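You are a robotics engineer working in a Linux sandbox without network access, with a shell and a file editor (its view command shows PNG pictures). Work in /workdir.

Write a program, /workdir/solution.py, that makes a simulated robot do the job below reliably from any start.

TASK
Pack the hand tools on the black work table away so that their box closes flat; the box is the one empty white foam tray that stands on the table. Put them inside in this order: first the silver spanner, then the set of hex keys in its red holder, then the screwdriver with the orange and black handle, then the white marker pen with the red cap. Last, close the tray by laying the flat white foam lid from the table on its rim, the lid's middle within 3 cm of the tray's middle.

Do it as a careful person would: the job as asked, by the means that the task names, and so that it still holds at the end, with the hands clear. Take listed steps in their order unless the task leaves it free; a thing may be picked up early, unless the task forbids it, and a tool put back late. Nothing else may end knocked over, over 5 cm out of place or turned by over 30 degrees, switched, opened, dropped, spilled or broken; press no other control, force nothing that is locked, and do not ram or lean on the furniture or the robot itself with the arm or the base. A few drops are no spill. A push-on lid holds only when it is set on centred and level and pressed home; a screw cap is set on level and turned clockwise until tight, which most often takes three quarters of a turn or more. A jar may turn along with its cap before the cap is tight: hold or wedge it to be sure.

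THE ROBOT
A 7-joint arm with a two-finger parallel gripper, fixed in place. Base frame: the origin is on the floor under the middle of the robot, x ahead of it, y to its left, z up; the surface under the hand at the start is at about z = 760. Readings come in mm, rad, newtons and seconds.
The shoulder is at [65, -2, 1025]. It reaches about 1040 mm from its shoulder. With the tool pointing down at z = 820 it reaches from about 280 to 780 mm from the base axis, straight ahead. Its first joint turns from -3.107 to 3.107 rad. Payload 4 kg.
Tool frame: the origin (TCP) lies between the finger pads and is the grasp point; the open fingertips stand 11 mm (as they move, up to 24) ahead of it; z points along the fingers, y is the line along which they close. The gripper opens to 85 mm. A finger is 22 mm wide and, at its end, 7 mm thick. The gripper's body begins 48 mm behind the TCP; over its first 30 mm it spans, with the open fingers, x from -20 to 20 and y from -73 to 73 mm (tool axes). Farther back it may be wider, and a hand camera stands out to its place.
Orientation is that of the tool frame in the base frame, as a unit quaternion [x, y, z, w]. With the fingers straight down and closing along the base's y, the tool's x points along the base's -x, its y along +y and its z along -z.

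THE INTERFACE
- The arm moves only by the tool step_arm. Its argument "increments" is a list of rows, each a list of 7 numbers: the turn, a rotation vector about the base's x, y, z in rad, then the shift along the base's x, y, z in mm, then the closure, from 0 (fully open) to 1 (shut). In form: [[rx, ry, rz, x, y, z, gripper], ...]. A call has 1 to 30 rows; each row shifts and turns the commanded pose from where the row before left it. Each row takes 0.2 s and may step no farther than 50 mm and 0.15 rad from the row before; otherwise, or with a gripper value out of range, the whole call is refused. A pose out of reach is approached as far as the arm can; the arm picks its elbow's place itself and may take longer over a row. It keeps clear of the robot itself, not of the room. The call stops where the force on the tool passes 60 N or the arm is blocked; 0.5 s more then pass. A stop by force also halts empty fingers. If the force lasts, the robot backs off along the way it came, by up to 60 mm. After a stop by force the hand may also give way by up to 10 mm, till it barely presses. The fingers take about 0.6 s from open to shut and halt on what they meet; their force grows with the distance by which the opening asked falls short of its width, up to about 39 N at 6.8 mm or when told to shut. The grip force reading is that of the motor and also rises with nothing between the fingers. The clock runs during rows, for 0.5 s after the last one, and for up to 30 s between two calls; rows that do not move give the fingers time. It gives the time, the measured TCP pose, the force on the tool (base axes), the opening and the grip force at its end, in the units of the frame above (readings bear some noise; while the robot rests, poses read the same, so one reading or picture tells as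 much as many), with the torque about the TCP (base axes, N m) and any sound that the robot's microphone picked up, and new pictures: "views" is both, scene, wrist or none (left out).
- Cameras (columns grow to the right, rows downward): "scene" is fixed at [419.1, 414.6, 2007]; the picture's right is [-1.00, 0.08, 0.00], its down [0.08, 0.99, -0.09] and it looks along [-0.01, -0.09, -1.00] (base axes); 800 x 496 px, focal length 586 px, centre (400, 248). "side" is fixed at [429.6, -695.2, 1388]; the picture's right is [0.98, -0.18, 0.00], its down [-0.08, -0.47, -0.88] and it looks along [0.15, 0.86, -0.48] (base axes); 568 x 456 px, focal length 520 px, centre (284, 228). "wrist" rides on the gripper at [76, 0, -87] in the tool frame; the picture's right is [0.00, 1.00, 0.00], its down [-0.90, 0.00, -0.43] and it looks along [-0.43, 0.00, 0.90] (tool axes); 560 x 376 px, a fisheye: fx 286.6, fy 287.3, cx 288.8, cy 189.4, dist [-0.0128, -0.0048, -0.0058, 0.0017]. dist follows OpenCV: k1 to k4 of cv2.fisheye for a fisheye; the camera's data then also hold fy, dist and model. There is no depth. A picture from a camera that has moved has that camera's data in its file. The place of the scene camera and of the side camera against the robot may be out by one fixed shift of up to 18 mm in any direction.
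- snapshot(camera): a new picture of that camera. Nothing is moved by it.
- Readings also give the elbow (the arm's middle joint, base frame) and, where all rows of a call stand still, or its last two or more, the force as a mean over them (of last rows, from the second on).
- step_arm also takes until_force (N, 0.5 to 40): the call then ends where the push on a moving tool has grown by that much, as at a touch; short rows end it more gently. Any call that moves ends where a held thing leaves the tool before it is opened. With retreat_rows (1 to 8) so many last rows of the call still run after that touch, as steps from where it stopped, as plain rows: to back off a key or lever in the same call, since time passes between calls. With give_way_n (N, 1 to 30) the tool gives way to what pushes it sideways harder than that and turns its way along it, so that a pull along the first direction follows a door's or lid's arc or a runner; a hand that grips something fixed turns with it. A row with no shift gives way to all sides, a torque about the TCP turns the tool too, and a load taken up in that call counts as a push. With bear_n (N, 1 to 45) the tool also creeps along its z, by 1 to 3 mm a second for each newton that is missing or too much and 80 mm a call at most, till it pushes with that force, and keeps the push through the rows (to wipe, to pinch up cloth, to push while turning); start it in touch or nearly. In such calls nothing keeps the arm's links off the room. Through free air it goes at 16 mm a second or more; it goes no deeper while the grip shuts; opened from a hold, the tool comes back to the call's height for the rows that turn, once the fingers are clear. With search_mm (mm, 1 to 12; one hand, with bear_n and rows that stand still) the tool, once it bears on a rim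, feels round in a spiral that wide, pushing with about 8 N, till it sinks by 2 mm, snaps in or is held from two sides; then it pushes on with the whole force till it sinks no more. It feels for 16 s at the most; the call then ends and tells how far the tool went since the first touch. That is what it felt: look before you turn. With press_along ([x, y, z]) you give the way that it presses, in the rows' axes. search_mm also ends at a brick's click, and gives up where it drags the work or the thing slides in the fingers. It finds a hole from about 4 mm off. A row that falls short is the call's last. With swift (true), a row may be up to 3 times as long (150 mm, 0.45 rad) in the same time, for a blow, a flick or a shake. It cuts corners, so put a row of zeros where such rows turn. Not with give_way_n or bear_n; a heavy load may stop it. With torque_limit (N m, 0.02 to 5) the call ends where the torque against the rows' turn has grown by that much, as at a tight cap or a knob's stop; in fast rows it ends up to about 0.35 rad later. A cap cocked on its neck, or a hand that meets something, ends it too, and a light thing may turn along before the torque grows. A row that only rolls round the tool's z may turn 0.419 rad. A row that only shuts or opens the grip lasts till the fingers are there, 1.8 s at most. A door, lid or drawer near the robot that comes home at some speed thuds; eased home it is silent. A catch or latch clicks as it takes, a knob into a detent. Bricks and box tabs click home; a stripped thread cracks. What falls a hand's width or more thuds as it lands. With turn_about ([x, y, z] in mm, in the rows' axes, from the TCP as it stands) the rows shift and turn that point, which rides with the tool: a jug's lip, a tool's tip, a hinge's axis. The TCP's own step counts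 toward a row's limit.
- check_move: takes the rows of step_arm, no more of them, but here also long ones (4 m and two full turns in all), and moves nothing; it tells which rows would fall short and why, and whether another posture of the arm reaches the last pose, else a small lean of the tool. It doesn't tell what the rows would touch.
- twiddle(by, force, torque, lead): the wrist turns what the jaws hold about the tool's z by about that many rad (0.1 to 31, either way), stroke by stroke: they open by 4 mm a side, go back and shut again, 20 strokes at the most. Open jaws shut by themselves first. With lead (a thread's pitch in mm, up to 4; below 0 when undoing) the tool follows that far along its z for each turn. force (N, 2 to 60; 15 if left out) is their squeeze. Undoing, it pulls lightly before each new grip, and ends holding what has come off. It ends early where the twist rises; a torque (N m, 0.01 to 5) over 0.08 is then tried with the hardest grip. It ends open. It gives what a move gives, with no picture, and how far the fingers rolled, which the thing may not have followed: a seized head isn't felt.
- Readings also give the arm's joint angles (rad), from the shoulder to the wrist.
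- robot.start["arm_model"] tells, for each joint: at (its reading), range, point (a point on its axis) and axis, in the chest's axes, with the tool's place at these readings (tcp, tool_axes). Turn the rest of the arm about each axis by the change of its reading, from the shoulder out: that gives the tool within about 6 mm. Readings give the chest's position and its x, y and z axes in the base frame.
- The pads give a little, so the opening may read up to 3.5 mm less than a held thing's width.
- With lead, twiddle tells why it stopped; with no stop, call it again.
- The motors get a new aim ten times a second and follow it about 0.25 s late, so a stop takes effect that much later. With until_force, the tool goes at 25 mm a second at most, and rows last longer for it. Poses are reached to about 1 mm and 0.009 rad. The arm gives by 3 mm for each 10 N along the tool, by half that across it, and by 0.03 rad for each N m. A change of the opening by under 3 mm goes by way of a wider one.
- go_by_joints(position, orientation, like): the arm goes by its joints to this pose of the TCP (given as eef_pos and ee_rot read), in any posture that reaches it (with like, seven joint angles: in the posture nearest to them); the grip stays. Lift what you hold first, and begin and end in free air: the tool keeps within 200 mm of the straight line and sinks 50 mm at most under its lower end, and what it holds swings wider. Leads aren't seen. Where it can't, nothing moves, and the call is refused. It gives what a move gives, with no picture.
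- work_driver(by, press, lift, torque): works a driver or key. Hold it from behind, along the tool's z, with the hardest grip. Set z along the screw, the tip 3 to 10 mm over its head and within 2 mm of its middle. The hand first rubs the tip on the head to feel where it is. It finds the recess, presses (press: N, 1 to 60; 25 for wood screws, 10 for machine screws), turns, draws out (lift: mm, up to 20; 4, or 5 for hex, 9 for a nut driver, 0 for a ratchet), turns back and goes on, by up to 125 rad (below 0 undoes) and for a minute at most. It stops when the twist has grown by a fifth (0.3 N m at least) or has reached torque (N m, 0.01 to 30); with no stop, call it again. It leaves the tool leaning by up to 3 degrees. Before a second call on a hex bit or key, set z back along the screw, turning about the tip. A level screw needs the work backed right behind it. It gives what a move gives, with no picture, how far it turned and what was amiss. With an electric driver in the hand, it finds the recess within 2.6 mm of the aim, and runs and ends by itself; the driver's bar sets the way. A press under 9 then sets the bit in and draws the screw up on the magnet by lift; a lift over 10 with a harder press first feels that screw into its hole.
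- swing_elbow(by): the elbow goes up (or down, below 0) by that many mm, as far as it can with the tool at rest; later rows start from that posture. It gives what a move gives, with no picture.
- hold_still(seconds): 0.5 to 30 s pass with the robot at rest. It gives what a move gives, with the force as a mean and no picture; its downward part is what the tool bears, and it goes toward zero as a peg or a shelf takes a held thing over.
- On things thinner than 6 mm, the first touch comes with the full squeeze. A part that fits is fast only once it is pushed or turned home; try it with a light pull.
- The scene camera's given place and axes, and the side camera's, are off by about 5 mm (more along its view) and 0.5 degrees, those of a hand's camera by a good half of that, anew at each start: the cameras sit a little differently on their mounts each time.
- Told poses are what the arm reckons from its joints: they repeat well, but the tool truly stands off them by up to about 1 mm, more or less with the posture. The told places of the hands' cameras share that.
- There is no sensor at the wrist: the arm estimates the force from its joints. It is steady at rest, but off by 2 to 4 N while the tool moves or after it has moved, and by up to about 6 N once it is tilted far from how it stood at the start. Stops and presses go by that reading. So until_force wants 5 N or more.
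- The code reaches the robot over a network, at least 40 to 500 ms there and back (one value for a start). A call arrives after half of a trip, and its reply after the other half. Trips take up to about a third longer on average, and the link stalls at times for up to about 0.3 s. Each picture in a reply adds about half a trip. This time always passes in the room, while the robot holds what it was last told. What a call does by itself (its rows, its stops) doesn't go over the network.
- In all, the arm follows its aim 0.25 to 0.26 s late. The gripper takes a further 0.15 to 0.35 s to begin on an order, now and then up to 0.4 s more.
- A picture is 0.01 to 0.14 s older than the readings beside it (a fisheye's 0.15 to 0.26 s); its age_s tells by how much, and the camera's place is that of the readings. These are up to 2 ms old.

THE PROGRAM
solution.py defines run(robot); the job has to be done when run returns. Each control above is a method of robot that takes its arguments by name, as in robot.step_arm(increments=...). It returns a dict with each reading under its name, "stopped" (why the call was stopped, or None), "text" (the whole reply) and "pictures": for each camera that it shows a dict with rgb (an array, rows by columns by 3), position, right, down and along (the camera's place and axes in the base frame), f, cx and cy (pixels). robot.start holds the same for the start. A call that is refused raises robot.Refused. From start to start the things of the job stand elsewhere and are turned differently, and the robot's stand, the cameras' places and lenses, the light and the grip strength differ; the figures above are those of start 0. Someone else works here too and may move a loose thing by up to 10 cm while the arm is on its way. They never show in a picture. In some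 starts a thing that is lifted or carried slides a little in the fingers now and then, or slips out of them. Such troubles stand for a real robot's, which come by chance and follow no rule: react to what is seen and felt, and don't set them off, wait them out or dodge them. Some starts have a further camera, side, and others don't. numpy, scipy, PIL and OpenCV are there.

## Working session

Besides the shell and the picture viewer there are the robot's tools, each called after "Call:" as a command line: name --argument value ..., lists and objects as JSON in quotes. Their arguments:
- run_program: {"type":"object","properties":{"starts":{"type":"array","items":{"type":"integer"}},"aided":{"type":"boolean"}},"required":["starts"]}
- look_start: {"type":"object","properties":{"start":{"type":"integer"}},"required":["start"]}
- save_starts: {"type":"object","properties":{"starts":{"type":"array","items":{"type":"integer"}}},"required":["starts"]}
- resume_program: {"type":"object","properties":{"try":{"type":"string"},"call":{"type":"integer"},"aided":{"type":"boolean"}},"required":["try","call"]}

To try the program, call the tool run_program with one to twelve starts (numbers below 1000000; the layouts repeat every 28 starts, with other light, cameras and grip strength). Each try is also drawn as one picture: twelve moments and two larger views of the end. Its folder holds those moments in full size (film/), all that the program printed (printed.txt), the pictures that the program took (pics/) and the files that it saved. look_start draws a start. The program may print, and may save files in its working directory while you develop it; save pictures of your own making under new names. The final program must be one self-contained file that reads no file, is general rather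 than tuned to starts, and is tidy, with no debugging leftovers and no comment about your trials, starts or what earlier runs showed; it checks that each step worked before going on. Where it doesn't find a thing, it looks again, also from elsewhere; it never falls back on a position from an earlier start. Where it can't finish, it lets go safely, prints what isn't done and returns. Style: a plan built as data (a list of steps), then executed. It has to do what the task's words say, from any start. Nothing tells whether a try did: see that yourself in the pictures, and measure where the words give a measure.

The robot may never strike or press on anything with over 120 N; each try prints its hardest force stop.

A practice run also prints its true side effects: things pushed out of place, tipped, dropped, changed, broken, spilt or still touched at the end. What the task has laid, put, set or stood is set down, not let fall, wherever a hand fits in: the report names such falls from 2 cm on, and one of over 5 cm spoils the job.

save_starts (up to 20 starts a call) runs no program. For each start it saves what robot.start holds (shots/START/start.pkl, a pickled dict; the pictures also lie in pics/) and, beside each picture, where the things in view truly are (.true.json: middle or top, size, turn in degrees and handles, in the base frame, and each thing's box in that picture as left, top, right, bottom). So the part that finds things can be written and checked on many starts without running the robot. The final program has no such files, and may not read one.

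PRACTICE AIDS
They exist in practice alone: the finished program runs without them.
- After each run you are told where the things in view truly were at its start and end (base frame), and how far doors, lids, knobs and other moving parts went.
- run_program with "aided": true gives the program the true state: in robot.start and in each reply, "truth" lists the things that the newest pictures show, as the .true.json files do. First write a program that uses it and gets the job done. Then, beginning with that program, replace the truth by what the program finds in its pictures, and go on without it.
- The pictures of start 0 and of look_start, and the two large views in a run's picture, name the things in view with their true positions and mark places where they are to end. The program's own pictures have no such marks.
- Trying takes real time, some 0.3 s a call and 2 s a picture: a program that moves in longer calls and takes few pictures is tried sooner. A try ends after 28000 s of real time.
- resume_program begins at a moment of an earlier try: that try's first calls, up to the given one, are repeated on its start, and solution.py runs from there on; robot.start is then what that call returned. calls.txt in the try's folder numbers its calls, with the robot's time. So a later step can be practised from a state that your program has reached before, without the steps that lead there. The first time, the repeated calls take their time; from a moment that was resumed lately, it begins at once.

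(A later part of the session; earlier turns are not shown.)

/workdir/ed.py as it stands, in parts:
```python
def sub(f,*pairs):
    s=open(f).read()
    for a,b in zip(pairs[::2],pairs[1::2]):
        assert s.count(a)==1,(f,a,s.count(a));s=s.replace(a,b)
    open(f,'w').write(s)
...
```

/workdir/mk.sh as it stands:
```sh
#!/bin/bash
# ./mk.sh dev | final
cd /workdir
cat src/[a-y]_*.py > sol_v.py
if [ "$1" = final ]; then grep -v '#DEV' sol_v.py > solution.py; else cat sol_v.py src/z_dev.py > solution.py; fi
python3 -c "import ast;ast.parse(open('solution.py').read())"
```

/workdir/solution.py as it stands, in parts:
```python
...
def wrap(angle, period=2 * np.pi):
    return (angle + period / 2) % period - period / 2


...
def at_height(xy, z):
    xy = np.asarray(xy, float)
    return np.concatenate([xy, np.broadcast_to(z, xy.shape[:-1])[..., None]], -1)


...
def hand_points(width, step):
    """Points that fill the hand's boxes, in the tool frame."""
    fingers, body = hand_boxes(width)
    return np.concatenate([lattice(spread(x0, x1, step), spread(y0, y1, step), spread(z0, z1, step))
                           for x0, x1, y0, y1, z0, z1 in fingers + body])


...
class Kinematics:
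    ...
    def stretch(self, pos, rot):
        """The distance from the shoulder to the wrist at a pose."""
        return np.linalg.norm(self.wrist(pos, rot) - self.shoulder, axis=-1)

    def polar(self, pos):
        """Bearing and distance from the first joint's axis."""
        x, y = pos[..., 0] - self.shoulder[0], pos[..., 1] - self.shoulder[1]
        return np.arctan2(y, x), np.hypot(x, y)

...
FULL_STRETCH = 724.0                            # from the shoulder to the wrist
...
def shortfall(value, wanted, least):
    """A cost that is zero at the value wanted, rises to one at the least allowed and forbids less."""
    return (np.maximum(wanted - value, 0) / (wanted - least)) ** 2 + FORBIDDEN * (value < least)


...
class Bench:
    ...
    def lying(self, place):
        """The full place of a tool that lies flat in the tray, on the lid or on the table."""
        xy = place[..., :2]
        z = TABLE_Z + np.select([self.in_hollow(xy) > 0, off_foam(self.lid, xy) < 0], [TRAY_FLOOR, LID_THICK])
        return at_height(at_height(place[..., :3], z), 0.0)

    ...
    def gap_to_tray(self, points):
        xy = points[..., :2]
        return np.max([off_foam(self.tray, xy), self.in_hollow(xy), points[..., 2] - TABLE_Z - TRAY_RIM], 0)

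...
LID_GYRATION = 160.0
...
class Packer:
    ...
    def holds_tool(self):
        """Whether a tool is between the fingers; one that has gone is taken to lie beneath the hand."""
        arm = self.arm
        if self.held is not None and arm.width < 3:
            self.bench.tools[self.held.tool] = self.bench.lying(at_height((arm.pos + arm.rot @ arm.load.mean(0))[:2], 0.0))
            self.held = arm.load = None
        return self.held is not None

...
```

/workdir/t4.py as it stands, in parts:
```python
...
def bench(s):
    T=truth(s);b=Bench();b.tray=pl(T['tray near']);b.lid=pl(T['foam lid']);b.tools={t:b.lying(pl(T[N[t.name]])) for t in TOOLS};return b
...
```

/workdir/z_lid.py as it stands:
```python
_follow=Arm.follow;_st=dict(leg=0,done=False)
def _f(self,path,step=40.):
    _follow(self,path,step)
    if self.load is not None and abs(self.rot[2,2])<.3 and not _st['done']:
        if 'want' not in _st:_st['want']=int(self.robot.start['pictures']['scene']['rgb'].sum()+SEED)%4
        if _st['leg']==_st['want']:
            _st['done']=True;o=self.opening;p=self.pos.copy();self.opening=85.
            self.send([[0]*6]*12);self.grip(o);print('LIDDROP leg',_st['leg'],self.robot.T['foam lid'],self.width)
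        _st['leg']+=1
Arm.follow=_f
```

```bash
cd /workdir && cat src/c_vis.py src/z_dev.py; awk 'length>120 {print FILENAME": "FNR": "length}' src/[a-y]*.py
```

```text
# ---------------------------------------------------------------- seeing

class View:
    """One picture with its camera, and the robot's pose when it was taken."""

    def __init__(self, picture, reading, kinematics, load=None):
        self.camera, self.reading, self.kinematics, self.load = picture, reading, kinematics, load
        self.eye = np.array(picture["position"], float)
        self.on_hand = picture.get("model") == "fisheye"

    def project(self, points):
        cam = self.camera
        x, y, z = ((points - self.eye) @ np.array(cam[axis]) for axis in ("right", "down", "along"))
        if self.on_hand:
            radius = np.hypot(x, y) + 1e-9
            angle = np.minimum(np.arctan2(radius, z), 1.6)
            scale = angle * np.polyval([*cam["dist"][::-1], 1.0], angle ** 2) / radius
        else:
            scale = 1 / np.maximum(z, 1.0)
        return np.stack([cam["cx"] + cam["f"] * scale * x, cam["cy"] + cam.get("fy", cam["f"]) * scale * y], -1)

    def sample(self, image, points):
        """The image's values where a two-dimensional array of base-frame points shows."""
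        return cv2.remap(image, self.project(points).astype(np.float32), None, cv2.INTER_LINEAR)

    @cached_property
    def colour(self):
        """The picture with its colour cast taken out."""
        rgb = self.camera["rgb"].astype(np.float32) + 1
        pixels = rgb[::4, ::4].reshape(-1, 3)
        tints = np.log(pixels[(pixels.min(1) > 30) & (pixels.max(1) < 250)])
        tints -= tints.mean(1, keepdims=True)
        cast = np.zeros(3, np.float32)
        for width in (0.2, 0.12, 0.08):
            near = np.linalg.norm(tints - cast, axis=1) < width
            if near.any():
                cast = np.median(tints[near], 0)
        return rgb / np.exp(cast)

    @cached_property
    def grey(self):
        return self.colour.mean(2)

    @cached_property
    def clear(self):
        """One where the picture shows the room, zero where the robot or the lens's rim hides it."""
        mask = np.ones(self.grey.shape, np.float32)
        pos, rot = np.array(self.reading["eef_pos"]), Rotation.from_quat(self.reading["ee_rot"]).as_matrix()
        fingers, body = hand_boxes(self.reading["gripper_width"])
        pad = np.array([-1, 1]) * (2 if self.on_hand else 22)
        shapes = [lattice(*(np.reshape(box, (3, 2)) + pad)) @ rot.T + pos
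                  for box in (fingers if self.on_hand else fingers + body)]
        if self.load is not None:
            shapes.append((self.load[:, None] + lattice(pad, pad, pad)).reshape(-1, 3) @ rot.T + pos)
        if self.on_hand:
            rows, columns = np.indices(mask.shape)
            mask[np.hypot(columns - mask.shape[1] / 2, rows - mask.shape[0] / 2) > 0.5 * mask.shape[1]] = 0
        else:
            joints = self.kinematics.forward(np.array([self.reading["joint angles"]]))[2][0]
            chain = [joints[0] - 150 * UP, *joints[[1, 3, 5, 6]]]
            ball = lattice(*[[-1, -0.4, 0.4, 1]] * 3)
            ball *= 72 / np.linalg.norm(ball, axis=1, keepdims=True)
            shapes += [np.concatenate([a + ball, b + ball]) for a, b in zip(chain, chain[1:])]
        for shape in shapes:
            self.blot_out(mask, shape)
        return mask

    def blot_out(self, mask, shape):
        corners = np.clip(self.project(shape), -5000, 5000).astype(np.int32)
        cv2.fillConvexPoly(mask, cv2.convexHull(corners), 0)

    @cached_property
    def greyness(self):
        smooth = cv2.GaussianBlur(self.colour, (0, 0), 0.7)
        return smooth.min(2) / smooth.max(2)

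    @cached_property
    def white(self):
        level = cv2.threshold(np.clip(self.colour.min(2), 0, 255).astype(np.uint8), 0, 255, cv2.THRESH_OTSU)[0]
        level = np.clip(level, 110, 135)
        return (ramp(self.grey, level - 20, level + 20) * ramp(self.greyness, 0.78, 0.86)).astype(np.float32)

    @cached_property
    def green(self):
        r, g, b = cv2.split(cv2.GaussianBlur(self.colour, (0, 0), 0.8))
        return (ramp(g / b, 1.12, 1.3) * ramp(g / r, 0.97, 1.04)).astype(np.float32)


class TopView:
    """A square of a view, redrawn as seen from above at one height, with its colour classes."""

    def __init__(self, view, centre, half, z, step, on_foam=False):
        self.view, self.z, self.step, self.on_foam = view, z, step, on_foam
        self.origin = np.asarray(centre[:2]) - half
        line = np.arange(0, 2 * half, step)
        self.xy = lattice(line, line).reshape(len(line), len(line), 2) + self.origin
        self.points = at_height(self.xy, z)
        self.clear = self.draw(view.clear)

    def draw(self, image):
        return self.view.sample(image, self.points)

    @cached_property
    def classes(self):
        view = self.view
        r, g, b = cv2.split(self.draw(view.colour) + 1)
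        grey = (r + g + b) / 3
        warm = ramp((r - b) / r, 0.25, 0.45) * ramp(r - b, 15, 35)
        hue = (g - b) / np.maximum(r - b, 1)
        red = warm * ramp(hue, 0.24, 0.14)
        orange = warm * ramp(hue, 0.16, 0.26) * ramp(hue, 0.62, 0.52)
        ground = cv2.medianBlur(np.clip(grey, 1, 255).astype(np.uint8), len(self.disc(35)))
        stands_out = ramp(grey / np.minimum(ground, 115), 1.15, 1.5)
        if self.on_foam:
            filled = cv2.morphologyEx(cv2.blur(grey, (3, 3)), cv2.MORPH_CLOSE, self.disc(14))
            shade = cv2.morphologyEx(1 - grey / filled, cv2.MORPH_CLOSE, self.disc(9))
            foam = cv2.morphologyEx(filled, cv2.MORPH_OPEN, self.disc(20)) > 115
            stands_out = np.where(ndimage.binary_dilation(foam, iterations=2), ramp(shade, 0.11, 0.2), stands_out)
        pale = stands_out * ramp(self.draw(view.greyness), 0.6, 0.75) * (1 - self.draw(view.green))
        white = self.draw(view.white)
        bare = 1 - pale if self.on_foam else (1 - pale) * (1 - white)
        found = {"red": red, "not red": 1 - red, "red-framed": self.framed(red > 0.4), "orange": orange,
                 "not orange": 1 - orange, "pale": pale, "ground": bare, "white": white,
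                 "black": (1 - white) * (1 - warm), "maybe red": 0.6 + 0.4 * red}
        return {name: self.unless_hidden(image, 0.8 if name.startswith(("not", "ground")) else 0.4)
                for name, image in found.items()}

    def disc(self, radius):
        size = int(radius / self.step) * 2 + 1
        return cv2.getStructuringElement(cv2.MORPH_ELLIPSE, (size, size))

    def unless_hidden(self, image, doubt):
        return image * self.clear + doubt * (1 - self.clear)

    def framed(self, mask):
        """The hulls of groups of patches that lie close together."""
        groups, _ = ndimage.label(cv2.dilate(mask.astype(np.uint8), self.disc(14)))
        hulls = np.zeros(mask.shape, np.float32)
        for rows, columns in ndimage.value_indices(groups * mask, ignore_value=0).values():
            cv2.fillConvexPoly(hulls, cv2.convexHull(np.column_stack([columns, rows]).astype(np.int32)), 1.0)
        return hulls

    def read(self, image, points, order=0):
        """An image's values at points of its plane, or where points at other heights show in it."""
        if points.shape[-1] == 3:
            rays = points - self.view.eye
            points = self.view.eye[:2] + rays[..., :2] * (self.z - self.view.eye[2]) / rays[..., 2:]
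        cells = np.moveaxis((points - self.origin) / self.step, -1, 0)
        return ndimage.map_coordinates(image, cells, order=order, mode="constant")

    def pattern(self, tool):
        """A tool's looks as parts: (top view, image of a colour class, points that should be of that class)."""
        return [(self, self.classes[colour],
                 np.concatenate([lattice(spread(x0, x1, 4), spread(y0, y1, 2.5)) for x0, x1, y0, y1 in patches]))
                for colour, patches in tool.looks]

    def seeds(self, image, step):
        skip = max(1, round(step / self.step))
        return self.xy[::skip, ::skip][cv2.blur(image * self.clear, (3, 3))[::skip, ::skip] > 0.3]


def laid_out(places, points):
    """Where a pattern's points lie at each place: in a plane, or in space if the places have height and slope."""
    if places.shape[1] == 3:
        return to_world(places[:, None], points)
    origin, axes = tool_frame(places)
    return origin[:, None] + points @ axes[..., :2].swapaxes(1, 2)


def match(parts, places, order=0):
    """How well a pattern fits at each place, from 0 to 1; its weakest parts count most."""
    shares = [top.read(image, laid_out(places, points), order).mean(1) for top, image, points in parts]
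    return ((np.array(shares) + 1e-3) ** -2).mean(0) ** -0.5


def best_match(parts, places, steps):
    """The best place for a pattern, polished, and its fit; weak places are weeded out part by part."""
    for top, image, points in parts:
        few = points[::max(1, len(points) // 7)]
        places = places[top.read(image, laid_out(places, few)).mean(1) > 0.08]
    if not len(places):
        return None, 0.0
    rough = match([(top, image, points[::3]) for top, image, points in parts], places)
    reverse = np.abs(wrap(places[:, 2] - places[rough.argmax(), 2])) > np.pi / 2
    leaders = places[[rough.argmax(), (rough * reverse).argmax()]]
    smooth = [(top, cv2.GaussianBlur(image, (0, 0), 1.2), points) for top, image, points in parts]
    for leader, size in product(leaders, (2, 2, 1, 1, 1, 0.5, 0.5, 0.25)):
        near = leader + size * lattice(*np.outer(steps, [0, -1, 1]))
        leader[:] = near[np.argmax(match(smooth, near, 1))]
    fits = match(parts, leaders, 1)
    return leaders[fits.argmax()], fits.max()


def find_tool(top, tool, allowed):
    """The place of a tool that lies flat in a top view, among the points that `allowed` admits, and its fit."""
    parts = top.pattern(tool)
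    _, image, points = parts[0]
    seeds = top.seeds(image, 3)
    yaws = np.radians(np.arange(0, 360, 4))
    middles = seeds[allowed(seeds), None] - spin(points.mean(0), yaws)
    return best_match(parts, at_height(middles, yaws).reshape(-1, 3), [top.step, top.step, 0.02])


def find_tool_in_space(tops, tool, allowed):
    """The place of a tool, at any height and slope, that several top views agree on, and its fit."""
    parts = [part for alike in zip(*(top.pattern(tool) for top in tops)) for part in alike]
    line = np.arange(-180, 180, 5)
    seeds = lattice(line, line, np.arange(5, TRAY_RIM + 35, 8)) + at_height(tops[0].xy.mean((0, 1)), TABLE_Z)
    for top, image, _ in parts[:len(tops)]:
        seeds = seeds[top.read(cv2.blur(image, (5, 5)), seeds) > 0.6]
    seeds = np.random.default_rng(0).permutation(seeds[allowed(seeds)])[:500]
    turns = lattice([0], [0], np.radians(np.arange(0, 360, 8)), [0], np.radians(spread(-72, 72, 12)))
    turns[:, [0, 1, 3]] -= laid_out(turns, parts[0][2]).mean(1)
    places = np.insert(seeds, [2, 3], 0, axis=1)[:, None] + turns
    place, fit = best_match(parts, places.reshape(-1, 5), [1.5, 1.5, 0.02, 2.5, 0.04])
    if fit:
        place[[0, 1, 3]] -= tool_frame(place)[1][:, 2] * tool.height / 2
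    return place, fit


def find_foam(view, z, centre, half, avoid=None):
    """The rough place of a foam outline at height z, and its fit."""
    top = TopView(view, centre, half + 250, z, 6.0)
    white = top.draw(view.white)
    within, around = top.unless_hidden(white, 0.45), top.unless_hidden(1 - white, 0.45)
    points, normals = foam_outline(18)
    parts = [(top, within, points - 9 * normals), (top, around, points + 12 * normals),
             (top, within, lattice(spread(-170, 170, 40), spread(-110, 110, 40)))]
    seeds = top.xy[::2, ::2][cv2.blur(white * top.clear, (35, 35))[::2, ::2] > 0.4]
    seeds = seeds[np.linalg.norm(seeds - centre[:2], axis=1) < half]
    if avoid is not None:
        seeds = seeds[np.linalg.norm(seeds - avoid[:2], axis=1) > 230]
    yaws = np.radians(np.arange(0, 180, 5))
    places = np.column_stack([np.repeat(seeds, len(yaws), 0), np.tile(yaws, len(seeds))])
    return best_match(parts, places, [top.step, top.step, 0.02])


def relief(view, place, z):
    """How uneven the shading inside a foam outline is: low on the flat lid, high in the open tray."""
    xs, ys = spread(-180, 180, 5), spread(-118, 118, 5)
    points = at_height(to_world(place, lattice(xs, ys)), z).reshape(len(xs), len(ys), 3)
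    grey = cv2.GaussianBlur(np.log(view.sample(view.grey, points) + 1), (0, 0), 1)
    seen = cv2.erode(view.sample(view.clear, points), np.ones((9, 9))) > 0.99
    slope = np.hypot(*np.gradient(grey))
    return float(np.percentile(slope[seen], 80)) if seen.any() else 0.0


def trace_outline(view, place, top_z, foot_z, reach):
    """Where white gives way to dark near a foam outline: points, their heights and normals."""
    points, normals = foam_outline(8)
    points, normals = to_world(place, points), spin(normals, place[2])
    side_shows = ((view.eye[:2] - points) * normals).sum(1) > 0
    heights = np.where(side_shows, foot_z, top_z)
    offsets = np.arange(-reach - 6, reach + 6, 0.5)
    lines = at_height(points[:, None] + normals[:, None] * offsets[:, None], heights[:, None])
    grey, white = view.sample(view.colour.min(2), lines), view.sample(view.white, lines)
    fall = -ndimage.gaussian_filter1d(grey, 3, axis=1, order=1)[:, 12:-12] * (1.05 - white[:, 24:])
    index = fall.argmax(1)
    rows = np.arange(len(points))
    clear = ndimage.minimum_filter1d(view.sample(view.clear, lines), 21, axis=1) > 0.99
    found = clear[rows, index + 12] & (grey[rows, index] > 1.3 * grey[rows, index + 24])
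    in_sight = clear[:, len(offsets) // 2]
    return (points + normals * offsets[index + 12, None])[found], side_shows[found], in_sight.sum()


def fit_foam(view, place, top_z, foot_z):
    """A foam outline's exact place, and the share of its visible length that bears this out.

    The height is fitted along with the place, as the cameras' distances are not exactly known.
    """
    guess = fitted = np.append(place, 0.0)
    for reach, slack in ((24, 4.0), (12, 2.0), (7, 1.0)):
        lift = fitted[3]
        points, side_shows, in_sight = trace_outline(view, fitted[:3], top_z + lift, foot_z + lift, reach)
        if len(points) < 25:
            return place, 0.0
        weight = np.where(side_shows, 0.3, 1.0)
        slant = (view.eye[:2] - points) / (view.eye[2] - top_z)

        def misses(trial):
            local = to_local(trial[:3], points + slant * (trial[3] - lift))
            return np.append(weight * outside(local, FOAM_HALF, FOAM_CORNER), [0.02, 0.02, 0.02, 0.1] * (trial - guess))

        bounds = np.array([np.inf, np.inf, np.inf, 12 if view.on_hand else 35])
        fitted = optimize.least_squares(misses, fitted, loss="cauchy", f_scale=slack, x_scale=[1, 1, 0.01, 1],
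                                        bounds=(-bounds, bounds)).x
    return fitted[:3], float((np.abs(misses(fitted)[:-4]) < 3).sum() / max(in_sight, 50))


def fit_stack(view, lid, tray):
    """The places of the lid and the tray beneath it, and how far the white shape strays from their outline."""
    z = TABLE_Z + TRAY_RIM + LID_THICK
    top = TopView(view, tray, 480, z, 2.0)
    seen, white = ndimage.binary_erosion(top.clear > 0.99, iterations=3), top.draw(view.white)
    depths = (spread(TABLE_Z + TRAY_LEDGE, TABLE_Z, 33) - z)[:, None, None]
    guess = np.concatenate([lid, tray, [0.0]])

    def distances(trial, xy):
        """From what has to be white, and from what may be: the tray's sides and hollow can lie in shade."""
        slant = (view.eye[:2] - xy) / (view.eye[2] - z)
        to_lid = off_foam(trial[:3], xy + slant * trial[6])
        to_tray = off_foam(trial[3:6], xy + slant * (depths + trial[6]))
        return np.minimum(to_lid, np.abs(to_tray[0] + 9) - 9), np.minimum(to_lid, to_tray.min(0))

    def fit(start, chosen, blur):
        xy, found = top.xy[chosen], cv2.GaussianBlur(white, (0, 0), blur / 4)[chosen]

        def misses(trial):
            least, most = (ramp(distance, blur, -blur) for distance in distances(trial, xy))
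            pull = 30 * np.arcsinh([0.1, 0.1, 10, 8, 8, 1200, 8] * (trial - guess) / 30)
            return np.append(found - np.clip(found, least, most), pull / blur ** 2)

        leeway = np.array([150, 150, 0.8, 45, 45, 0.2, 12])
        return optimize.least_squares(misses, start, x_scale=[1, 1, 0.01, 1, 1, 0.01, 1], ftol=1e-4, max_nfev=40,
                                      bounds=(start - leeway, start + leeway))

    sparse, fits = seen & (np.indices(seen.shape) % 6 == 0).all(0), []
    for shift in lattice([0, -70, 70], [0, -70, 70], [0]):
        rough = fit(guess + [*shift, *shift, 0], sparse, 16.0)
        least, most = distances(rough.x, top.xy.reshape(-1, 2))
        fine = fit(rough.x, seen & ((least > -20) & (most < 20)).reshape(seen.shape), 3.0)
        fits.append((fine.x[:3], fine.x[3:6], 40 * float((np.abs(fine.fun[:-7]) > 0.6).mean())))
        if fits[0][2] < 1.2:
            break
    return min(fits, key=lambda found: found[2])


def has_moved(before, after, place, z):
    """Whether a foam outline looks different in two pictures of a fixed camera."""
    first, second = (TopView(view, place, 320, z, 4.0) for view in (before, after))
    was_white = first.unless_hidden(first.draw(before.white), 1.0)
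    band = (np.abs(off_foam(place, first.xy) - 20) < 60) & (cv2.erode(was_white, first.disc(28)) < 0.5)
    change = np.abs(was_white - second.draw(after.white)) * first.clear * second.clear * band
    return ndimage.binary_opening(change > 0.75, np.ones((2, 2))).sum() * first.step ** 2 > 1200


def floor_border(view):
    """Points where the dark table hides the green floor, as seen from above the table."""
    top = TopView(view, view.eye, 600, TABLE_Z, 2.0)
    green = cv2.GaussianBlur(top.draw(view.green), (0, 0), 1.0)
    usable = cv2.erode(top.clear * (1 - top.draw(view.white)), np.ones((9, 9))) > 0.3
    floor = (green > 0.5).astype(np.uint8)
    border = (floor > cv2.erode(floor, cv2.getStructuringElement(cv2.MORPH_CROSS, (3, 3)))) & usable
    points, to_floor = top.xy[border], np.stack(np.gradient(green), -1)[border]
    to_floor /= np.linalg.norm(to_floor, axis=1, keepdims=True) + 1e-9
    return points[(((points - view.eye[:2]) * to_floor).sum(1) > 10) & ((points * to_floor).sum(1) < -150)]


def find_edge(points):
    """The table's near edge: a place on it whose x runs along it and whose y points across the table."""
    bearings = np.radians(np.arange(-120, 120, 0.5))
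    bins = np.arange(150, 650, 4.0)
    votes = np.array([np.histogram(points @ heading(bearing), bins)[0] for bearing in bearings], float)
    row, column = np.unravel_index(ndimage.uniform_filter1d(votes, 3, axis=1).argmax(), votes.shape)
    edge = at_height(heading(bearings[row]) * (bins[column] + 2), bearings[row] - np.pi / 2)
    along, across = to_local(edge, points).T
    chosen = np.abs(across) < 9
    if chosen.sum() < 100 or np.ptp(along[chosen]) < 400:
        return None
    slope, offset = np.polyfit(along[chosen], across[chosen], 1)
    return np.append(to_world(edge, np.array([0, offset])), edge[2] + np.arctan(slope))




# ---- development wrapper
import sys, json
class Spy:
    def __init__(s,robot):
        s.r=robot;s.start=robot.start;s.Refused=robot.Refused;s.n=0;s.T={};s.see(robot.start)
    def see(s,r):
        for t in r.get('truth') or []:
            c=t.get('centre',t.get('top'));n=t['name'];st=(*c,t.get('yaw',0),t.get('tilt',0))
            if n in('tray near','white tray'):continue
            if n not in s.T or np.abs(np.subtract(st,s.T[n])).max()>1.5:
                s.T[n]=st;print('      TRUE',n[:12],[int(x) for x in st])
    def __getattr__(s,name):
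        def f(**k):
            s.n+=1
            try: r=getattr(s.r,name)(**k)
            except s.Refused as e:
                print('  ',s.n,name,'REFUSED',e);raise
            if name=='snapshot': print('  ',s.n,'snap',k['camera'])
            elif name=='check_move': print('  ',s.n,'check',r['text'][:200])
            else:
                ex=[l[:130] for l in r['text'].split('\n') if l.split(':')[0] not in('time','eef_pos','ee_rot','wrist_force','torque','gripper_width','grip_force','joint angles','elbow','chest position','chest axes') and not l.startswith(('joints allow','stopped','mean','force, mean','wrist_force'))]
                print('  ',s.n,name[:4],len(k.get('increments',[])),'uf' if 'until_force' in k else '',r['time'],r['eef_pos'],'F',[round(x) for x in r['wrist_force']],'w',r['gripper_width'],round(r['grip_force']),'q',' '.join('%.1f'%x for x in r['joint angles']),(r['stopped'] or '')[:70],*ex)
            s.see(r);return r
        return f
_view=Arm.view
def _v(self,camera):
    v=_view(self,camera);import pickle
    p=dict(v.camera);p['rgb']=cv2.imencode('.jpg',p['rgb'],[cv2.IMWRITE_JPEG_QUALITY,98,cv2.IMWRITE_JPEG_SAMPLING_FACTOR,0x111111])[1]
    with open('views.pkl','ab') as f: pickle.dump((self.robot.n,camera,p,{k:x for k,x in self.reading.items() if k not in('pictures','truth')},dict(self.robot.T)),f)
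    return v
Arm.view=_v
_run=run
def run(robot):
    out=sys.stdout;sys.stdout=open('log.txt','w',buffering=1);np.set_printoptions(precision=2,suppress=True)
    try:_run(Spy(robot))
    finally:sys.stdout=out
_kin=Kinematics.__init__
def _k(self,start):
    if 'arm_model' not in start: start=KSTART
    _kin(self,start)
Kinematics.__init__=_k
KSTART= {'arm_model': {'at': [1.09397, 0.29199, -0.04276, 1.4481, 0.01257, 1.3994, 2.00486], 'range': [[-3.05433, 3.05433], [-2.19911, 2.19911], [-3.05433, 3.05433], [0.03491, 2.53073], [-3.05433, 3.05433], [-2.04204, 2.04204], [-3.05433, 3.05433]], 'point': [[60.0, 0.0, -128.4], [64.8, -2.5, 0.0], [98.2, 48.4, 201.5], [120.2, 104.9, 403.0], [200.8, 294.0, 368.0], [244.5, 388.9, 350.2], [244.6, 389.3, 182.8]], 'axis': [[0.0, 0.0, 1.0], [-0.8885, 0.4589, 0.0], [-0.1321, -0.2558, -0.9577], [-0.9064, 0.4222, 0.0123], [-0.4143, -0.8945, 0.1683], [-0.9074, 0.4203, 0.0], [-0.001, -0.002, 1.0]], 'slides': [False, False, False, False, False, False, False], 'tcp': [244.7, 389.6, 40.7], 'tool_axes': [[-1.0, -0.0003, -0.001], [-0.0003, 1.0, 0.002], [0.001, 0.002, -1.0]]}, 'chest position': [0.1, 0.0, 1024.7]}
src/e_plan.py: 90: 128
src/e_plan.py: 107: 122
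src/e_plan.py: 179: 122
src/f_lid.py: 101: 122
src/f_lid.py: 117: 132
src/f_lid.py: 128: 124
src/f_lid.py: 145: 122
src/h_job.py: 31: 126
src/h_job.py: 45: 123
src/i_close.py: 43: 139
```

```bash
cd /workdir && cat src/e_plan.py src/f_lid.py; cat ev.py
```

```text
# ---------------------------------------------------------------- planning for the tools

TIP_GAP = 0.7       # between the fingertips and the surface
HOVER = 70.0        # where the hand stops for a last look
RAKE_STROKE = 55.0
PRESS_DEPTH = 3.5   # beyond the first touch, to slide a thing along
RELEASE_PLAY = 14.0
FORBIDDEN = 1000.0  # the cost of what cannot be done


def shortfall(value, wanted, least):
    """A cost that is zero at the value wanted, rises to one at the least allowed and forbids less."""
    return (np.maximum(wanted - value, 0) / (wanted - least)) ** 2 + FORBIDDEN * (value < least)


@dataclass(frozen=True)
class Grasp:
    """How the hand takes a tool: where along it, which way round, how it leans and how wide it opens."""
    tool: Tool
    x: float
    flip: float
    pitch: float
    roll: float
    opening: float
    cost: float = 0.0

    def pose(self, place):
        """The hand's pose with the tool at a place, the fingertips just off the surface."""
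        lean = turn((1, 0, 0), self.roll) @ downward(self.flip, self.pitch)
        lowest = min(fingertip(width) * lean[2, 2] - np.abs(lean[2, :2]) @ [11, width / 2 + 7]
                     for width in (self.opening, self.tool.grip_width))
        middle = self.tool.height / 2
        pos = [self.x, 0, middle] + (TIP_GAP - lowest - middle) / lean[2, 2] * lean[:, 2]
        origin, axes = tool_frame(place)
        return origin + axes @ pos, axes @ lean

    def release(self, roll):
        return replace(self, roll=roll, opening=self.tool.grip_width + RELEASE_PLAY)


class Bench:
    """Where things were last seen, and how far points stay from them."""

    def __init__(self):
        self.tray = self.lid = self.edge = None
        self.tools = {}
        self.lifted = set()     # the tools that have left the table

    def in_hollow(self, xy):
        """How far points lie inside the tray's walls."""
        return -outside(to_local(self.tray, xy), HOLLOW_HALF, HOLLOW_CORNER)

    def depth(self, xy):
        """How far points lie inside the table's near edge."""
        return to_local(self.edge, xy)[..., 1]

    def lying(self, place):
        """The full place of a tool that lies flat in the tray, on the lid or on the table."""
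        xy = place[..., :2]
        z = TABLE_Z + np.select([self.in_hollow(xy) > 0, off_foam(self.lid, xy) < 0], [TRAY_FLOOR, LID_THICK])
        return at_height(at_height(place[..., :3], z), 0.0)

    def is_lying(self, place):
        return np.array_equal(place, self.lying(place))

    def gap_to_tray(self, points):
        xy = points[..., :2]
        return np.max([off_foam(self.tray, xy), self.in_hollow(xy), points[..., 2] - TABLE_Z - TRAY_RIM], 0)

    def in_sight(self, points, eye):
        """Whether the tray's wall leaves points open to view."""
        at_rim = points + (eye - points) * (TABLE_Z + TRAY_LEDGE - points[..., 2:]) / (eye[2] - points[..., 2:])
        xy = at_rim[..., :2]
        return np.where(self.in_hollow(points[..., :2]) > -20, self.in_hollow(xy), off_foam(self.tray, xy)) > 0

    def gap_to_all(self, points, but):
        xy, z = points[..., :2], points[..., 2]
        gaps = [self.gap_to_tray(points), np.maximum(off_foam(self.lid, xy), z - TABLE_Z - LID_THICK)]
        for tool, place in self.tools.items():
            if tool is not but:
                gaps.append(np.maximum(off_tool(tool, place, xy), z - place[3] - tool.height))
        return np.min(gaps, 0)


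def reach_cost(model, bench, pos, rot, hand, tool):
    """What it costs to bring the hand, given as points, to a pose at a tool: in room for it and for the joints."""
    way_in = pos - np.outer([0, HOVER / 2, HOVER], rot[:, 2])
    stops = np.vstack([way_in, at_height(way_in[-1, :2], max(TRAVEL_Z, way_in[-1, 2]))])
    stretch = model.stretch(stops, rot)
    cost = shortfall(FULL_STRETCH - stretch.max(), 25, 0) + shortfall(stretch.min(), 340, 285) + shortfall(-rot[2, 2], 0.7, 0.6)
    if cost < FORBIDDEN:
        cost += 4 * shortfall(bench.gap_to_all(way_in[:, None] + hand @ rot.T, tool).min(), 14, -3)
    if cost < FORBIDDEN:
        cost += shortfall(model.margin(model.posture(stops, np.tile(rot, (len(stops), 1, 1)))[0]).min(), 0.3, 0.12)
    return float(cost)


def plan_grasps(model, bench, tool):
    """The best grasp of a tool for each way round and each pitch that leaves the hand room."""
    place = bench.tools[tool]
    hands = {tool.grip_width + play: hand_points(tool.grip_width + play, 20) for play in (32, 22, 14)}
    shifts = [shift for shift in (0, -10, 10, -20, 20, -35, 35, -50, 50) if abs(shift) <= tool.grip_leeway]
    options = lattice(shifts, [0, np.pi], np.radians(spread(-30, 40, 10)),
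                      np.radians(spread(-tool.most_roll, tool.most_roll, 10)), list(hands))
    shift, flip, pitch, roll, opening = options.T
    costs = ((shift / 18) ** 2 + pitch ** 2 * (1 + (28 / tool.height) ** 2) + ((max(hands) - opening) / 22) ** 2
             + (roll / 0.4) ** 2 + 2 * shortfall(np.pi - np.abs(wrap(place[2] + flip - model.polar(place)[0])), 2.0, 0.4))
    best, limit = {}, FORBIDDEN
    for index in np.argsort(costs):
        grasp = Grasp(tool, tool.grip_x + shift[index], *options[index, 1:])
        kind = grasp.flip, grasp.pitch
        to_beat = best[kind].cost if kind in best else limit
        if costs[index] < to_beat:
            cost = costs[index] + reach_cost(model, bench, *grasp.pose(place), hands[grasp.opening], tool)
            if cost < to_beat:
                best[kind], limit = replace(grasp, cost=cost), min(limit, cost + 8)
    return list(best.values())


def plan_rake(model, bench, tool):
    """A stroke of the shut fingertips that draws a tool out to where it can be taken.

    It is given as the first pose, the shift that takes the tips behind the tool and the shift that draws it.
    """
    place = bench.tools[tool]
    angles = np.radians(np.arange(0, 360, 15))
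    shifts = at_height(RAKE_STROKE * heading(place[2] + angles), 0.0)
    spine = at_height(to_world(place, tool.discs[:, :2]), bench.lying(place)[3] + 5)
    drawn = spine + np.multiply.outer([0.4, 1.0], shifts)[:, :, None]
    room = np.minimum(bench.gap_to_tray(drawn), 75).mean(2) + np.minimum(bench.gap_to_all(drawn, tool), 35).min(2)
    best = np.argmax(room.sum(0) - FORBIDDEN * (bench.depth(place[:2] + shifts[:, :2]) < 50))

    # The tips hover just over the tool, as far behind its middle as there is room for them.
    hand, tips = hand_points(0.0, 20), replace(tool, blocks=((0, 0, 0, 0),), grip_width=0.0)
    back = -np.round(np.sin(angles[best])) * heading(place[2] + np.pi / 2)
    behind = tool.grip_width / 2 + 14
    strokes = []
    for short, flip, pitch, roll in lattice(spread(0, behind + 15, 6), np.radians([0, 90, 180, 270]),
                                            np.radians(spread(-20, 40, 10)), np.radians(spread(-30, 30, 15))):
        aim = place + [*(behind - short) * back, 0, tool.height + 5, 0]
        pos, rot = Grasp(tips, tool.grip_x, flip, pitch, roll, 0.0).pose(aim)
        cost = 0.2 * short + pitch ** 2 + roll ** 2
        if cost < min(strokes, default=[FORBIDDEN])[0] and model.stretch(pos + shifts[best], rot) < FULL_STRETCH:
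            creep = at_height(min(short, 10 if bench.in_hollow(place[:2]) > 0 else 28) * back, 0.0)
            strokes.append((cost + reach_cost(model, bench, pos, rot, hand, tool), len(strokes), pos, rot, creep))
    if min(strokes, default=[FORBIDDEN])[0] >= FORBIDDEN:
        raise Setback("the hand has no room to get at it")
    return *min(strokes)[2:], shifts[best]


class Berths:
    """Varied places in the tray where the hand can set a tool down, each with its best grasp and roll."""

    def __init__(self, model, bench, grasps):
        self.tool = tool = grasps[0].tool
        grid = lattice(spread(-140, 140, 14), spread(-78, 78, 13), np.radians(np.arange(0, 360, 10)))
        places = bench.lying(at_height(to_world(bench.tray, grid[:, :2]), grid[:, 2] + bench.tray[2]))
        to_wall = bench.in_hollow(to_world(places[:, None], tool.corners[::2, :2])).min(1)
        self.places, to_wall = places[to_wall > 10], to_wall[to_wall > 10]
        most_roll = max(tool.most_roll, 20)
        self.ways = list(product(grasps, np.radians(spread(-most_roll, most_roll, 10))))
        way_costs = np.array([self.effort(model, bench, grasp.release(roll)) for grasp, roll in self.ways])
        to_carry = np.linalg.norm(self.places[:, :2] - bench.tools[tool][:2], axis=1)
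        costs = way_costs.min(0) + 2 * shortfall(to_wall, 26, 10) + to_carry / 150
        for other, place in bench.tools.items():
            if other is not tool and bench.in_hollow(place[:2]) > 0:
                costs += self.crowding(other, place)
        order = np.argsort(costs)[:(costs < FORBIDDEN).sum()]
        _, unlike = np.unique(np.round(self.places[order, :3] / [22, 22, 0.3]), axis=0, return_index=True)
        kept = order[np.sort(unlike)[:600]]
        self.places, self.costs, self.choices = self.places[kept], costs[kept], way_costs.argmin(0)[kept]

    def effort(self, model, bench, grasp):
        """What it costs to reach each place in one way."""
        pos, rot = grasp.pose(self.places)
        spare = FULL_STRETCH - model.stretch(at_height(pos[:, :2], TRAVEL_Z), rot)
        fine = (spare > 0) & (np.abs(wrap(self.places[:, 2] + grasp.flip - model.polar(pos)[0])) < 2.0)
        gap = np.zeros(len(pos))
        gap[fine] = bench.gap_to_tray(pos[fine, None] + hand_points(grasp.opening, 200) @ rot[fine].swapaxes(1, 2)).min(1)
        return grasp.cost + (grasp.roll / 0.45) ** 2 + shortfall(spare, 20, 0) + 2 * shortfall(gap, 20, 6)

    def crowding(self, other, place):
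        """What each berth costs more with another tool lying at a place."""
        sides = np.array([-1, 1]) * ((self.tool.grip_width + RELEASE_PLAY) / 2 + 2)
        discs = np.concatenate([self.tool.discs, lattice([self.tool.grip_x], sides, [11])])
        gap = (off_tool(other, place, to_world(self.places[:, None], discs[:, :2])) - discs[:, 2]).min(1)
        return (np.maximum(18 - gap, 0) / 8) ** 2


def plan_berth(model, bench, grasps, later):
    """The grasp, roll and place for a tool that also leave good berths for the grasps of later tools."""
    queue = [Berths(model, bench, options) for options in [grasps, *later] if options]
    if not len(queue[0].places):
        raise Setback("the hand has no room to set it down")
    queue = [berths for berths in queue if len(berths.places)]
    clashes = {(i, j): np.array([queue[j].crowding(queue[i].tool, place) for place in queue[i].places])
               for j in range(len(queue)) for i in range(j)}
    clashes.update({(j, i): table.T for (i, j), table in clashes.items()})

    # Many random layouts are improved side by side, one tool at a time.
    chance = np.random.default_rng(0)
    picks = [chance.integers(len(berths.places), size=3000) for berths in queue]
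    for _, (j, berths) in product(range(3), enumerate(queue)):
        costs = berths.costs + sum(clashes[i, j][picks[i]] for i in range(len(queue)) if i != j)
        picks[j][:] = costs.argmin(-1)
    totals = (sum(berths.costs[pick] for berths, pick in zip(queue, picks))
              + sum(table[picks[i], picks[j]] for (i, j), table in clashes.items()) / 2)
    first, best = queue[0], picks[0][totals.argmin()]
    return (*first.ways[first.choices[best]], first.places[best])


# ---------------------------------------------------------------- planning for the lid

LID_ON_TABLE_Z = TABLE_Z + LID_THICK / 2
LID_ON_RIM_Z = LID_ON_TABLE_Z + TRAY_RIM
LID_OPENING = 58.0
LID_RELEASE = 44.0
LID_GYRATION = 160.0


@dataclass
class LidMoves:
    """Ways to bring the lid onto the tray, one to a row of each array."""
    choices: np.ndarray     # what the rest was worked out from
    source: np.ndarray      # the lid's place when it is taken
    target: np.ndarray      # and when it is laid, off centre to leave the lower finger room
    grip: np.ndarray        # the TCP and the fingers' direction, as a place in the lid's frame
    side: np.ndarray        # the outward direction of the gripped side, in the lid's frame
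    upright: np.ndarray     # 1 with the tool's y up, -1 with it down
    height: np.ndarray      # of the way over
    bulge: np.ndarray       # how far that way swings out from the base
    cost: np.ndarray
    joints: np.ndarray      # the posture at the first pose

    def __getitem__(self, chosen):
        return LidMoves(*(values[chosen] for values in vars(self).values()))

    def pose(self, lid, z, back=0.0):
        """The hand's pose with the lid at a place and height, drawn back from the gripped side."""
        xy = to_world(lid, self.grip[..., :2] + back * heading(self.side))
        along = at_height(heading(lid[..., 2] + self.grip[..., 2]), 0.0)
        across = np.multiply.outer(self.upright, UP)
        return at_height(xy, z), np.stack([np.cross(across, along), across, along], -1)

    def way_in(self):
        return [self.pose(self.source, z, 65) for z in spread(TRAVEL_Z + 50, LID_ON_TABLE_Z, 55)]

    def way_over(self, model):
        """Straight up with the lid, then round the base till it is above the tray, in several legs."""
        ends = []
        for lid in (self.source, self.target):
            bearing, radius = model.polar(lid)
            ends.append(np.array([bearing, radius, wrap(lid[..., 2] + self.grip[..., 2] - bearing)]))
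        path = [self.pose(self.source, z) for z in np.linspace(LID_ON_TABLE_Z, self.height, 5)[1:]]
        for share in np.linspace(0, 1, 17)[1:]:
            bearing, radius, slant = ends[0] + share * (ends[1] - ends[0])
            middle = model.shoulder[:2] + (radius + self.bulge * np.sin(np.pi * share))[..., None] * heading(bearing)
            path.append(self.pose(at_height(middle, bearing + slant - self.grip[..., 2]), self.height))
        return path[:-9], path[-9:-6], path[-6:-3], path[-3:]

    def way_out(self):
        return [self.pose(self.target, z, 48) for z in spread(LID_ON_RIM_Z, TRAVEL_Z + 70, 45)]

    def whole_way(self, model):
        """All the poses in turn, with None where the elbow, which sinks on the way, is raised."""
        over = [pose for leg in self.way_over(model) for pose in (None, *leg)][1:]
        return [*self.way_in(), self.pose(self.source, LID_ON_TABLE_Z), *over,
                self.pose(self.target, LID_ON_RIM_Z), *self.way_out()]


def room_for_arm(model, bench, pos, rot, joints):
    """How far the level hand and the arm stay from the table, its fixtures, the tray and the base."""
    def off_table(points):
        depth, z = bench.depth(points[..., :2]), points[..., 2] - TABLE_Z
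        return np.minimum(np.maximum(-depth, z - 30), np.maximum(WORK_DEPTH - depth, z - TRAY_LEDGE))

    hand = pos[:, None] + hand_points(LID_RELEASE, 200) @ rot.swapaxes(1, 2)
    elbow, wrist = model.forward(joints)[2][:, [3, 5]].swapaxes(0, 1)
    links = np.concatenate([np.linspace(elbow, wrist, 5), [wrist + 100 * rot[..., 2]]]).swapaxes(0, 1)
    off_base = model.polar(links)[1] - np.where(links[..., 2] < TABLE_Z + 60, 215, 110)
    by_links = np.min([off_table(links), bench.gap_to_tray(links), off_base], 0).min(1) - 55
    return np.min([off_table(hand).min(1), bench.gap_to_tray(hand).min(1) + 2, by_links], 0)


def lid_moves(model, bench, choices, slide_cost):
    """Work out and rate the moves for rows of ten free choices, each from -1 to 1."""
    slid, sideways, around, slant, upright, half_turn, height, bulge, swivel, bend = choices.T
    rim, normals = (values[((around + 1) / 2 * len(values)).astype(int)] for values in foam_outline(2))
    side, slant = np.arctan2(normals[:, 1], normals[:, 0]), slant * np.pi / 4
    bite = np.minimum(14, 33 * np.cos(slant) - 19.5 * np.abs(np.sin(slant)) - 4)    # keeps the knuckles off the lid
    grip = at_height(rim - bite[:, None] * normals, side + np.pi + slant)
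    upright = np.copysign(1.0, np.where(np.abs(slant) > 0.35, -slant, upright))     # and the camera

    tips = to_world(grip[:, None], lattice([fingertip(LID_THICK)], [-11, 11]))
    overhang = -bench.depth(to_world(bench.lid, tips)).max(1)
    slid = (overhang < 11) | (slid > 0)
    slide = slid[:, None] * np.column_stack([450 * sideways * np.abs(sideways), overhang - 28])
    source = bench.lid + at_height(spin(slide, bench.edge[2]), 0.0)
    yaw = bench.tray[2] + np.pi * (half_turn > 0)
    off_centre = 9 + bite + fingertip(LID_THICK) * np.cos(slant) + 11 * np.abs(np.sin(slant))
    target = at_height(bench.tray[:2] + off_centre[:, None] * heading(yaw + side), yaw)

    ahead, aside = to_local(grip, np.zeros(2)).T
    pad = to_world(grip[:, None], lattice(spread(-14, 23, 6), spread(-11, 11, 6)))
    pad_share = ramp(outside(pad, FOAM_HALF, FOAM_CORNER), 0, -6).mean(1)
    to_tray = off_foam(bench.tray, to_world(np.linspace(bench.lid, source, 5)[:, :, None], foam_outline(30)[0])).min(2)
    first_radius, last_radius = model.polar(source)[1], model.polar(target)[1]
    height, bulge = 58 + 28 * height, 90 * (bulge + 1)
    cost = ((ahead / 220) ** 2 + (aside / 110) ** 2 + shortfall(pad_share, 1.0, 0.55) + 0.5 * swivel ** 2
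            + slid * slide_cost + (slide[:, 0] / 220) ** 2 + shortfall(bench.depth(source[:, :2]), 60, 40)
            + shortfall(to_tray.min(0) - np.minimum(to_tray[0], 20), 0, -5) + shortfall(-first_radius, -720, -850)
            + (height / 100) ** 2 + (bulge / 200) ** 2 + shortfall(-(first_radius + last_radius) / 2 - bulge, -780, -860))
    moves = LidMoves(choices, source, target, grip, side, upright, LID_ON_RIM_Z + height, bulge, cost, None)
    moves.joints = model.posture(*moves.way_in()[0], 1.4 * swivel, np.copysign(1.0, bend))[0]

    joints, worst = moves.joints, np.full((4, len(choices)), np.inf)
    for pose in moves.whole_way(model):
        before = joints
        if pose is not None:
            pos, rot = pose
            joints, miss = model.solve(joints, pos, rot)
        else:
            joints, miss = model.posture(pos, rot, 0.0, np.copysign(1.0, joints[:, 5]))
        jolt = np.abs(joints - before).max(1) / (1 if pose else 2.5) + miss / 10
        worst = np.minimum(worst, [model.margin(joints), FULL_STRETCH - model.stretch(pos, rot), -jolt,
                                   room_for_arm(model, bench, pos, rot, joints)])
    margin, spare, calm, room = worst
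    moves.cost += 3 * shortfall(margin, 0.35, 0.05) + shortfall(spare, 50, 5) + shortfall(calm, -0.3, -0.7) + shortfall(room, 11, 6)
    return moves


def plan_lid_moves(model, bench, chance, slide_cost, former=None):
    """The best way found to bring the lid over; `former` is the plan that it has been slid for."""
    choices = chance.uniform(-1, 1, (5000, 10))
    if former is not None:
        choices[:30] = [-1, 0, *former.choices[2:]]
    for scatter in (0.45, 0.3, 0.2, 0.1):
        leaders = choices[np.argsort(lid_moves(model, bench, choices, slide_cost).cost)[:60]]
        variants = np.repeat(leaders, 20, 0) + chance.normal(0, scatter, (20 * len(leaders), 10)) * ([1, 1, 0.15] + [1] * 7)
        choices = np.concatenate([leaders, np.clip(variants, -1, 0.999)])
    moves = lid_moves(model, bench, choices, slide_cost)
    if moves.cost.min() >= FORBIDDEN:
        raise Setback("the arm has no way to bring the lid over")
    return moves[moves.cost.argmin()]


def plan_push(model, bench):
    """A push with the fingertips on a side of the lid that juts out over the tray: from, to and the tool's axes."""
    lid, tray = bench.lid, bench.tray
    askew = wrap(lid[2] - tray[2], np.pi)
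    pushes = []
    for quarter, lean in product(range(4), np.radians(np.arange(0, 46, 5))):
        side = at_height(tray[:2], tray[2] + quarter * np.pi / 2)
        depth, half = np.roll(FOAM_HALF, quarter)
        out, aside = to_local(side, lid[:2])
        lever = np.clip(-askew * LID_GYRATION ** 2 / max(out, 1.0), 80 - half, half - 80)   # off centre, it turns the lid
        jut = out + depth * (1 / np.cos(askew) - 1) - lever * np.tan(askew)
        flush, outward = to_world(side, [depth, aside + lever]), at_height(heading(side[2]), 0.0)

        bearing = model.polar(flush)[0]
        rot = turn(UP, bearing) @ turn((0, -1, 0), lean) @ downward(wrap(side[2] - bearing, np.pi))
        rot = turn(UP, wrap(side[2] + np.pi / 2 - np.arctan2(rot[1, 1], rot[0, 1]), np.pi)) @ rot
        opening = min(FULL_OPEN, 13 / (abs(rot[2, 1]) + 1e-6))     # so that both tips are at the lid's height
        hand = hand_points(opening, 6) @ rot.T
        z = TABLE_Z + TRAY_RIM + 3 - hand[:, 2].min()
        lead = -(hand[z + hand[:, 2] < TABLE_Z + TRAY_RIM + LID_THICK] @ outward).min()
        end = at_height(flush, z) + lead * outward
        begin = end + (jut + 15 + 50 * abs(askew)) * outward
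        if jut > 4 and model.stretch(np.array([begin, end]) + 40 * UP, rot).max() < FULL_STRETCH - 8:
            pushes.append((jut - 10 * lean, begin, end, rot, opening))
    if not pushes:
        raise Setback("the side of the lid that juts out is beyond reach")
    return max(pushes, key=lambda push: push[0])[1:]


# one-line event summary per run
import sys,re,glob
for d in sorted(glob.glob('runs/'+sys.argv[1])):
    o=[];n=0
    for l in open(d+'/log.txt'):
        m=re.match(r'\s+(\d+) ',l)
        if m:n=m[1]
        l=l.strip()
        if l.startswith('REST'):o.append('['+re.sub(r'REST (...).*wall',r'\1',l)+']')
        if l.startswith('SETBACK') and 'dropped' not in l:o.append(f'{n}:'+re.sub(r'\b(the|is|a|to|it|of|was)\b ','',l[8:])[:60 if 'cut' in l else 34]+';')
        if l.startswith('DONE'):o.append('OK')
        if l.startswith('STEP') and 'find' not in l:o.append('#'+(l.split()[3][:3] if 'put' in l else l.split()[1]))
        if l.startswith(('Not done','Traceback')):o.append(l[:70])
        if l.startswith('RAKE'):o.append('rake')
    print(d[5:],' '.join(o))
```

```bash
cd /workdir && cat ed.py && python3 - <<'E'
from ed import *
sub('e_plan',"""    cost = shortfall(FULL_STRETCH - stretch.max(), 25, 0) + shortfall(stretch.min(), 340, 285) + shortfall(-rot[2, 2], 0.7, 0.6)
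""","""    cost = (shortfall(FULL_STRETCH - stretch.max(), 25, 0) + shortfall(stretch.min(), 340, 285)
            + shortfall(-rot[2, 2], 0.7, 0.6))
""","""    costs = ((shift / 18) ** 2 + pitch ** 2 * (1 + (28 / tool.height) ** 2) + ((max(hands) - opening) / 22) ** 2
             + (roll / 0.4) ** 2 + 2 * shortfall(np.pi - np.abs(wrap(place[2] + flip - model.polar(place)[0])), 2.0, 0.4))
""","""    twist = np.abs(wrap(place[2] + flip - model.polar(place)[0]))
    costs = ((shift / 18) ** 2 + pitch ** 2 * (1 + (28 / tool.height) ** 2) + ((max(hands) - opening) / 22) ** 2
             + (roll / 0.4) ** 2 + 2 * shortfall(np.pi - twist, 2.0, 0.4))
""","""        gap = np.zeros(len(pos))
        gap[fine] = bench.gap_to_tray(pos[fine, None] + hand_points(grasp.opening, 200) @ rot[fine].swapaxes(1, 2)).min(1)
""","""        gap, hand = np.zeros(len(pos)), hand_points(grasp.opening, 200)
        gap[fine] = bench.gap_to_tray(pos[fine, None] + hand @ rot[fine].swapaxes(1, 2)).min(1)
""")
sub('f_lid',"""            + (height / 100) ** 2 + (bulge / 200) ** 2 + shortfall(-(first_radius + last_radius) / 2 - bulge, -780, -860))
""","""            + (height / 100) ** 2 + (bulge / 200) ** 2
            + shortfall(-(first_radius + last_radius) / 2 - bulge, -780, -860))
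""","""    moves.cost += 3 * shortfall(margin, 0.35, 0.05) + shortfall(spare, 50, 5) + shortfall(calm, -0.3, -0.7) + shortfall(room, 11, 6)
""","""    moves.cost += (3 * shortfall(margin, 0.35, 0.05) + shortfall(spare, 50, 5) + shortfall(calm, -0.3, -0.7)
                   + shortfall(room, 11, 6))
""","""        variants = np.repeat(leaders, 20, 0) + chance.normal(0, scatter, (20 * len(leaders), 10)) * ([1, 1, 0.15] + [1] * 7)
""","""        variants = np.repeat(leaders, 20, 0)
        variants += chance.normal(0, scatter, variants.shape) * ([1, 1, 0.15] + [1] * 7)
""","""        lever = np.clip(-askew * LID_GYRATION ** 2 / max(out, 1.0), 80 - half, half - 80)   # off centre, it turns the lid
""","""        lever = np.clip(-askew * LID_GYRATION ** 2 / max(out, 1.0), 80 - half, half - 80)   # to turn the lid square
""")
sub('h_job',"""            self.bench.tools[self.held.tool] = self.bench.lying(at_height((arm.pos + arm.rot @ arm.load.mean(0))[:2], 0.0))
""","""            middle = arm.pos + arm.rot @ arm.load.mean(0)
            self.bench.tools[self.held.tool] = self.bench.lying(at_height(middle[:2], 0.0))
""")
E
./mk.sh final; awk 'length>120' solution.py | wc -l; python3 -m pyflakes solution.py 2>&1 | head; ./mk.sh; (echo SEED=0; cat z_lid.py) >> solution.py
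```

```text
def sub(f,*pairs):
    s=open(f).read()
    for a,b in zip(pairs[::2],pairs[1::2]):
        assert s.count(a)==1,(f,a,s.count(a));s=s.replace(a,b)
    open(f,'w').write(s)
def between(f,a,b,new):
    s=open(f).read();i=s.index(a);j=s.index(b,i) if b else len(s);open(f,'w').write(s[:i]+new+s[j:])
8
python3.13: No module named pyflakesTraceback (most recent call last):
  File "<stdin>", line 2, in <module>
  File "/workdir/ed.py", line 2, in sub
    s=open(f).read()
      ~~~~^^^
FileNotFoundError: [Errno 2] No such file or directory: 'e_plan'
```

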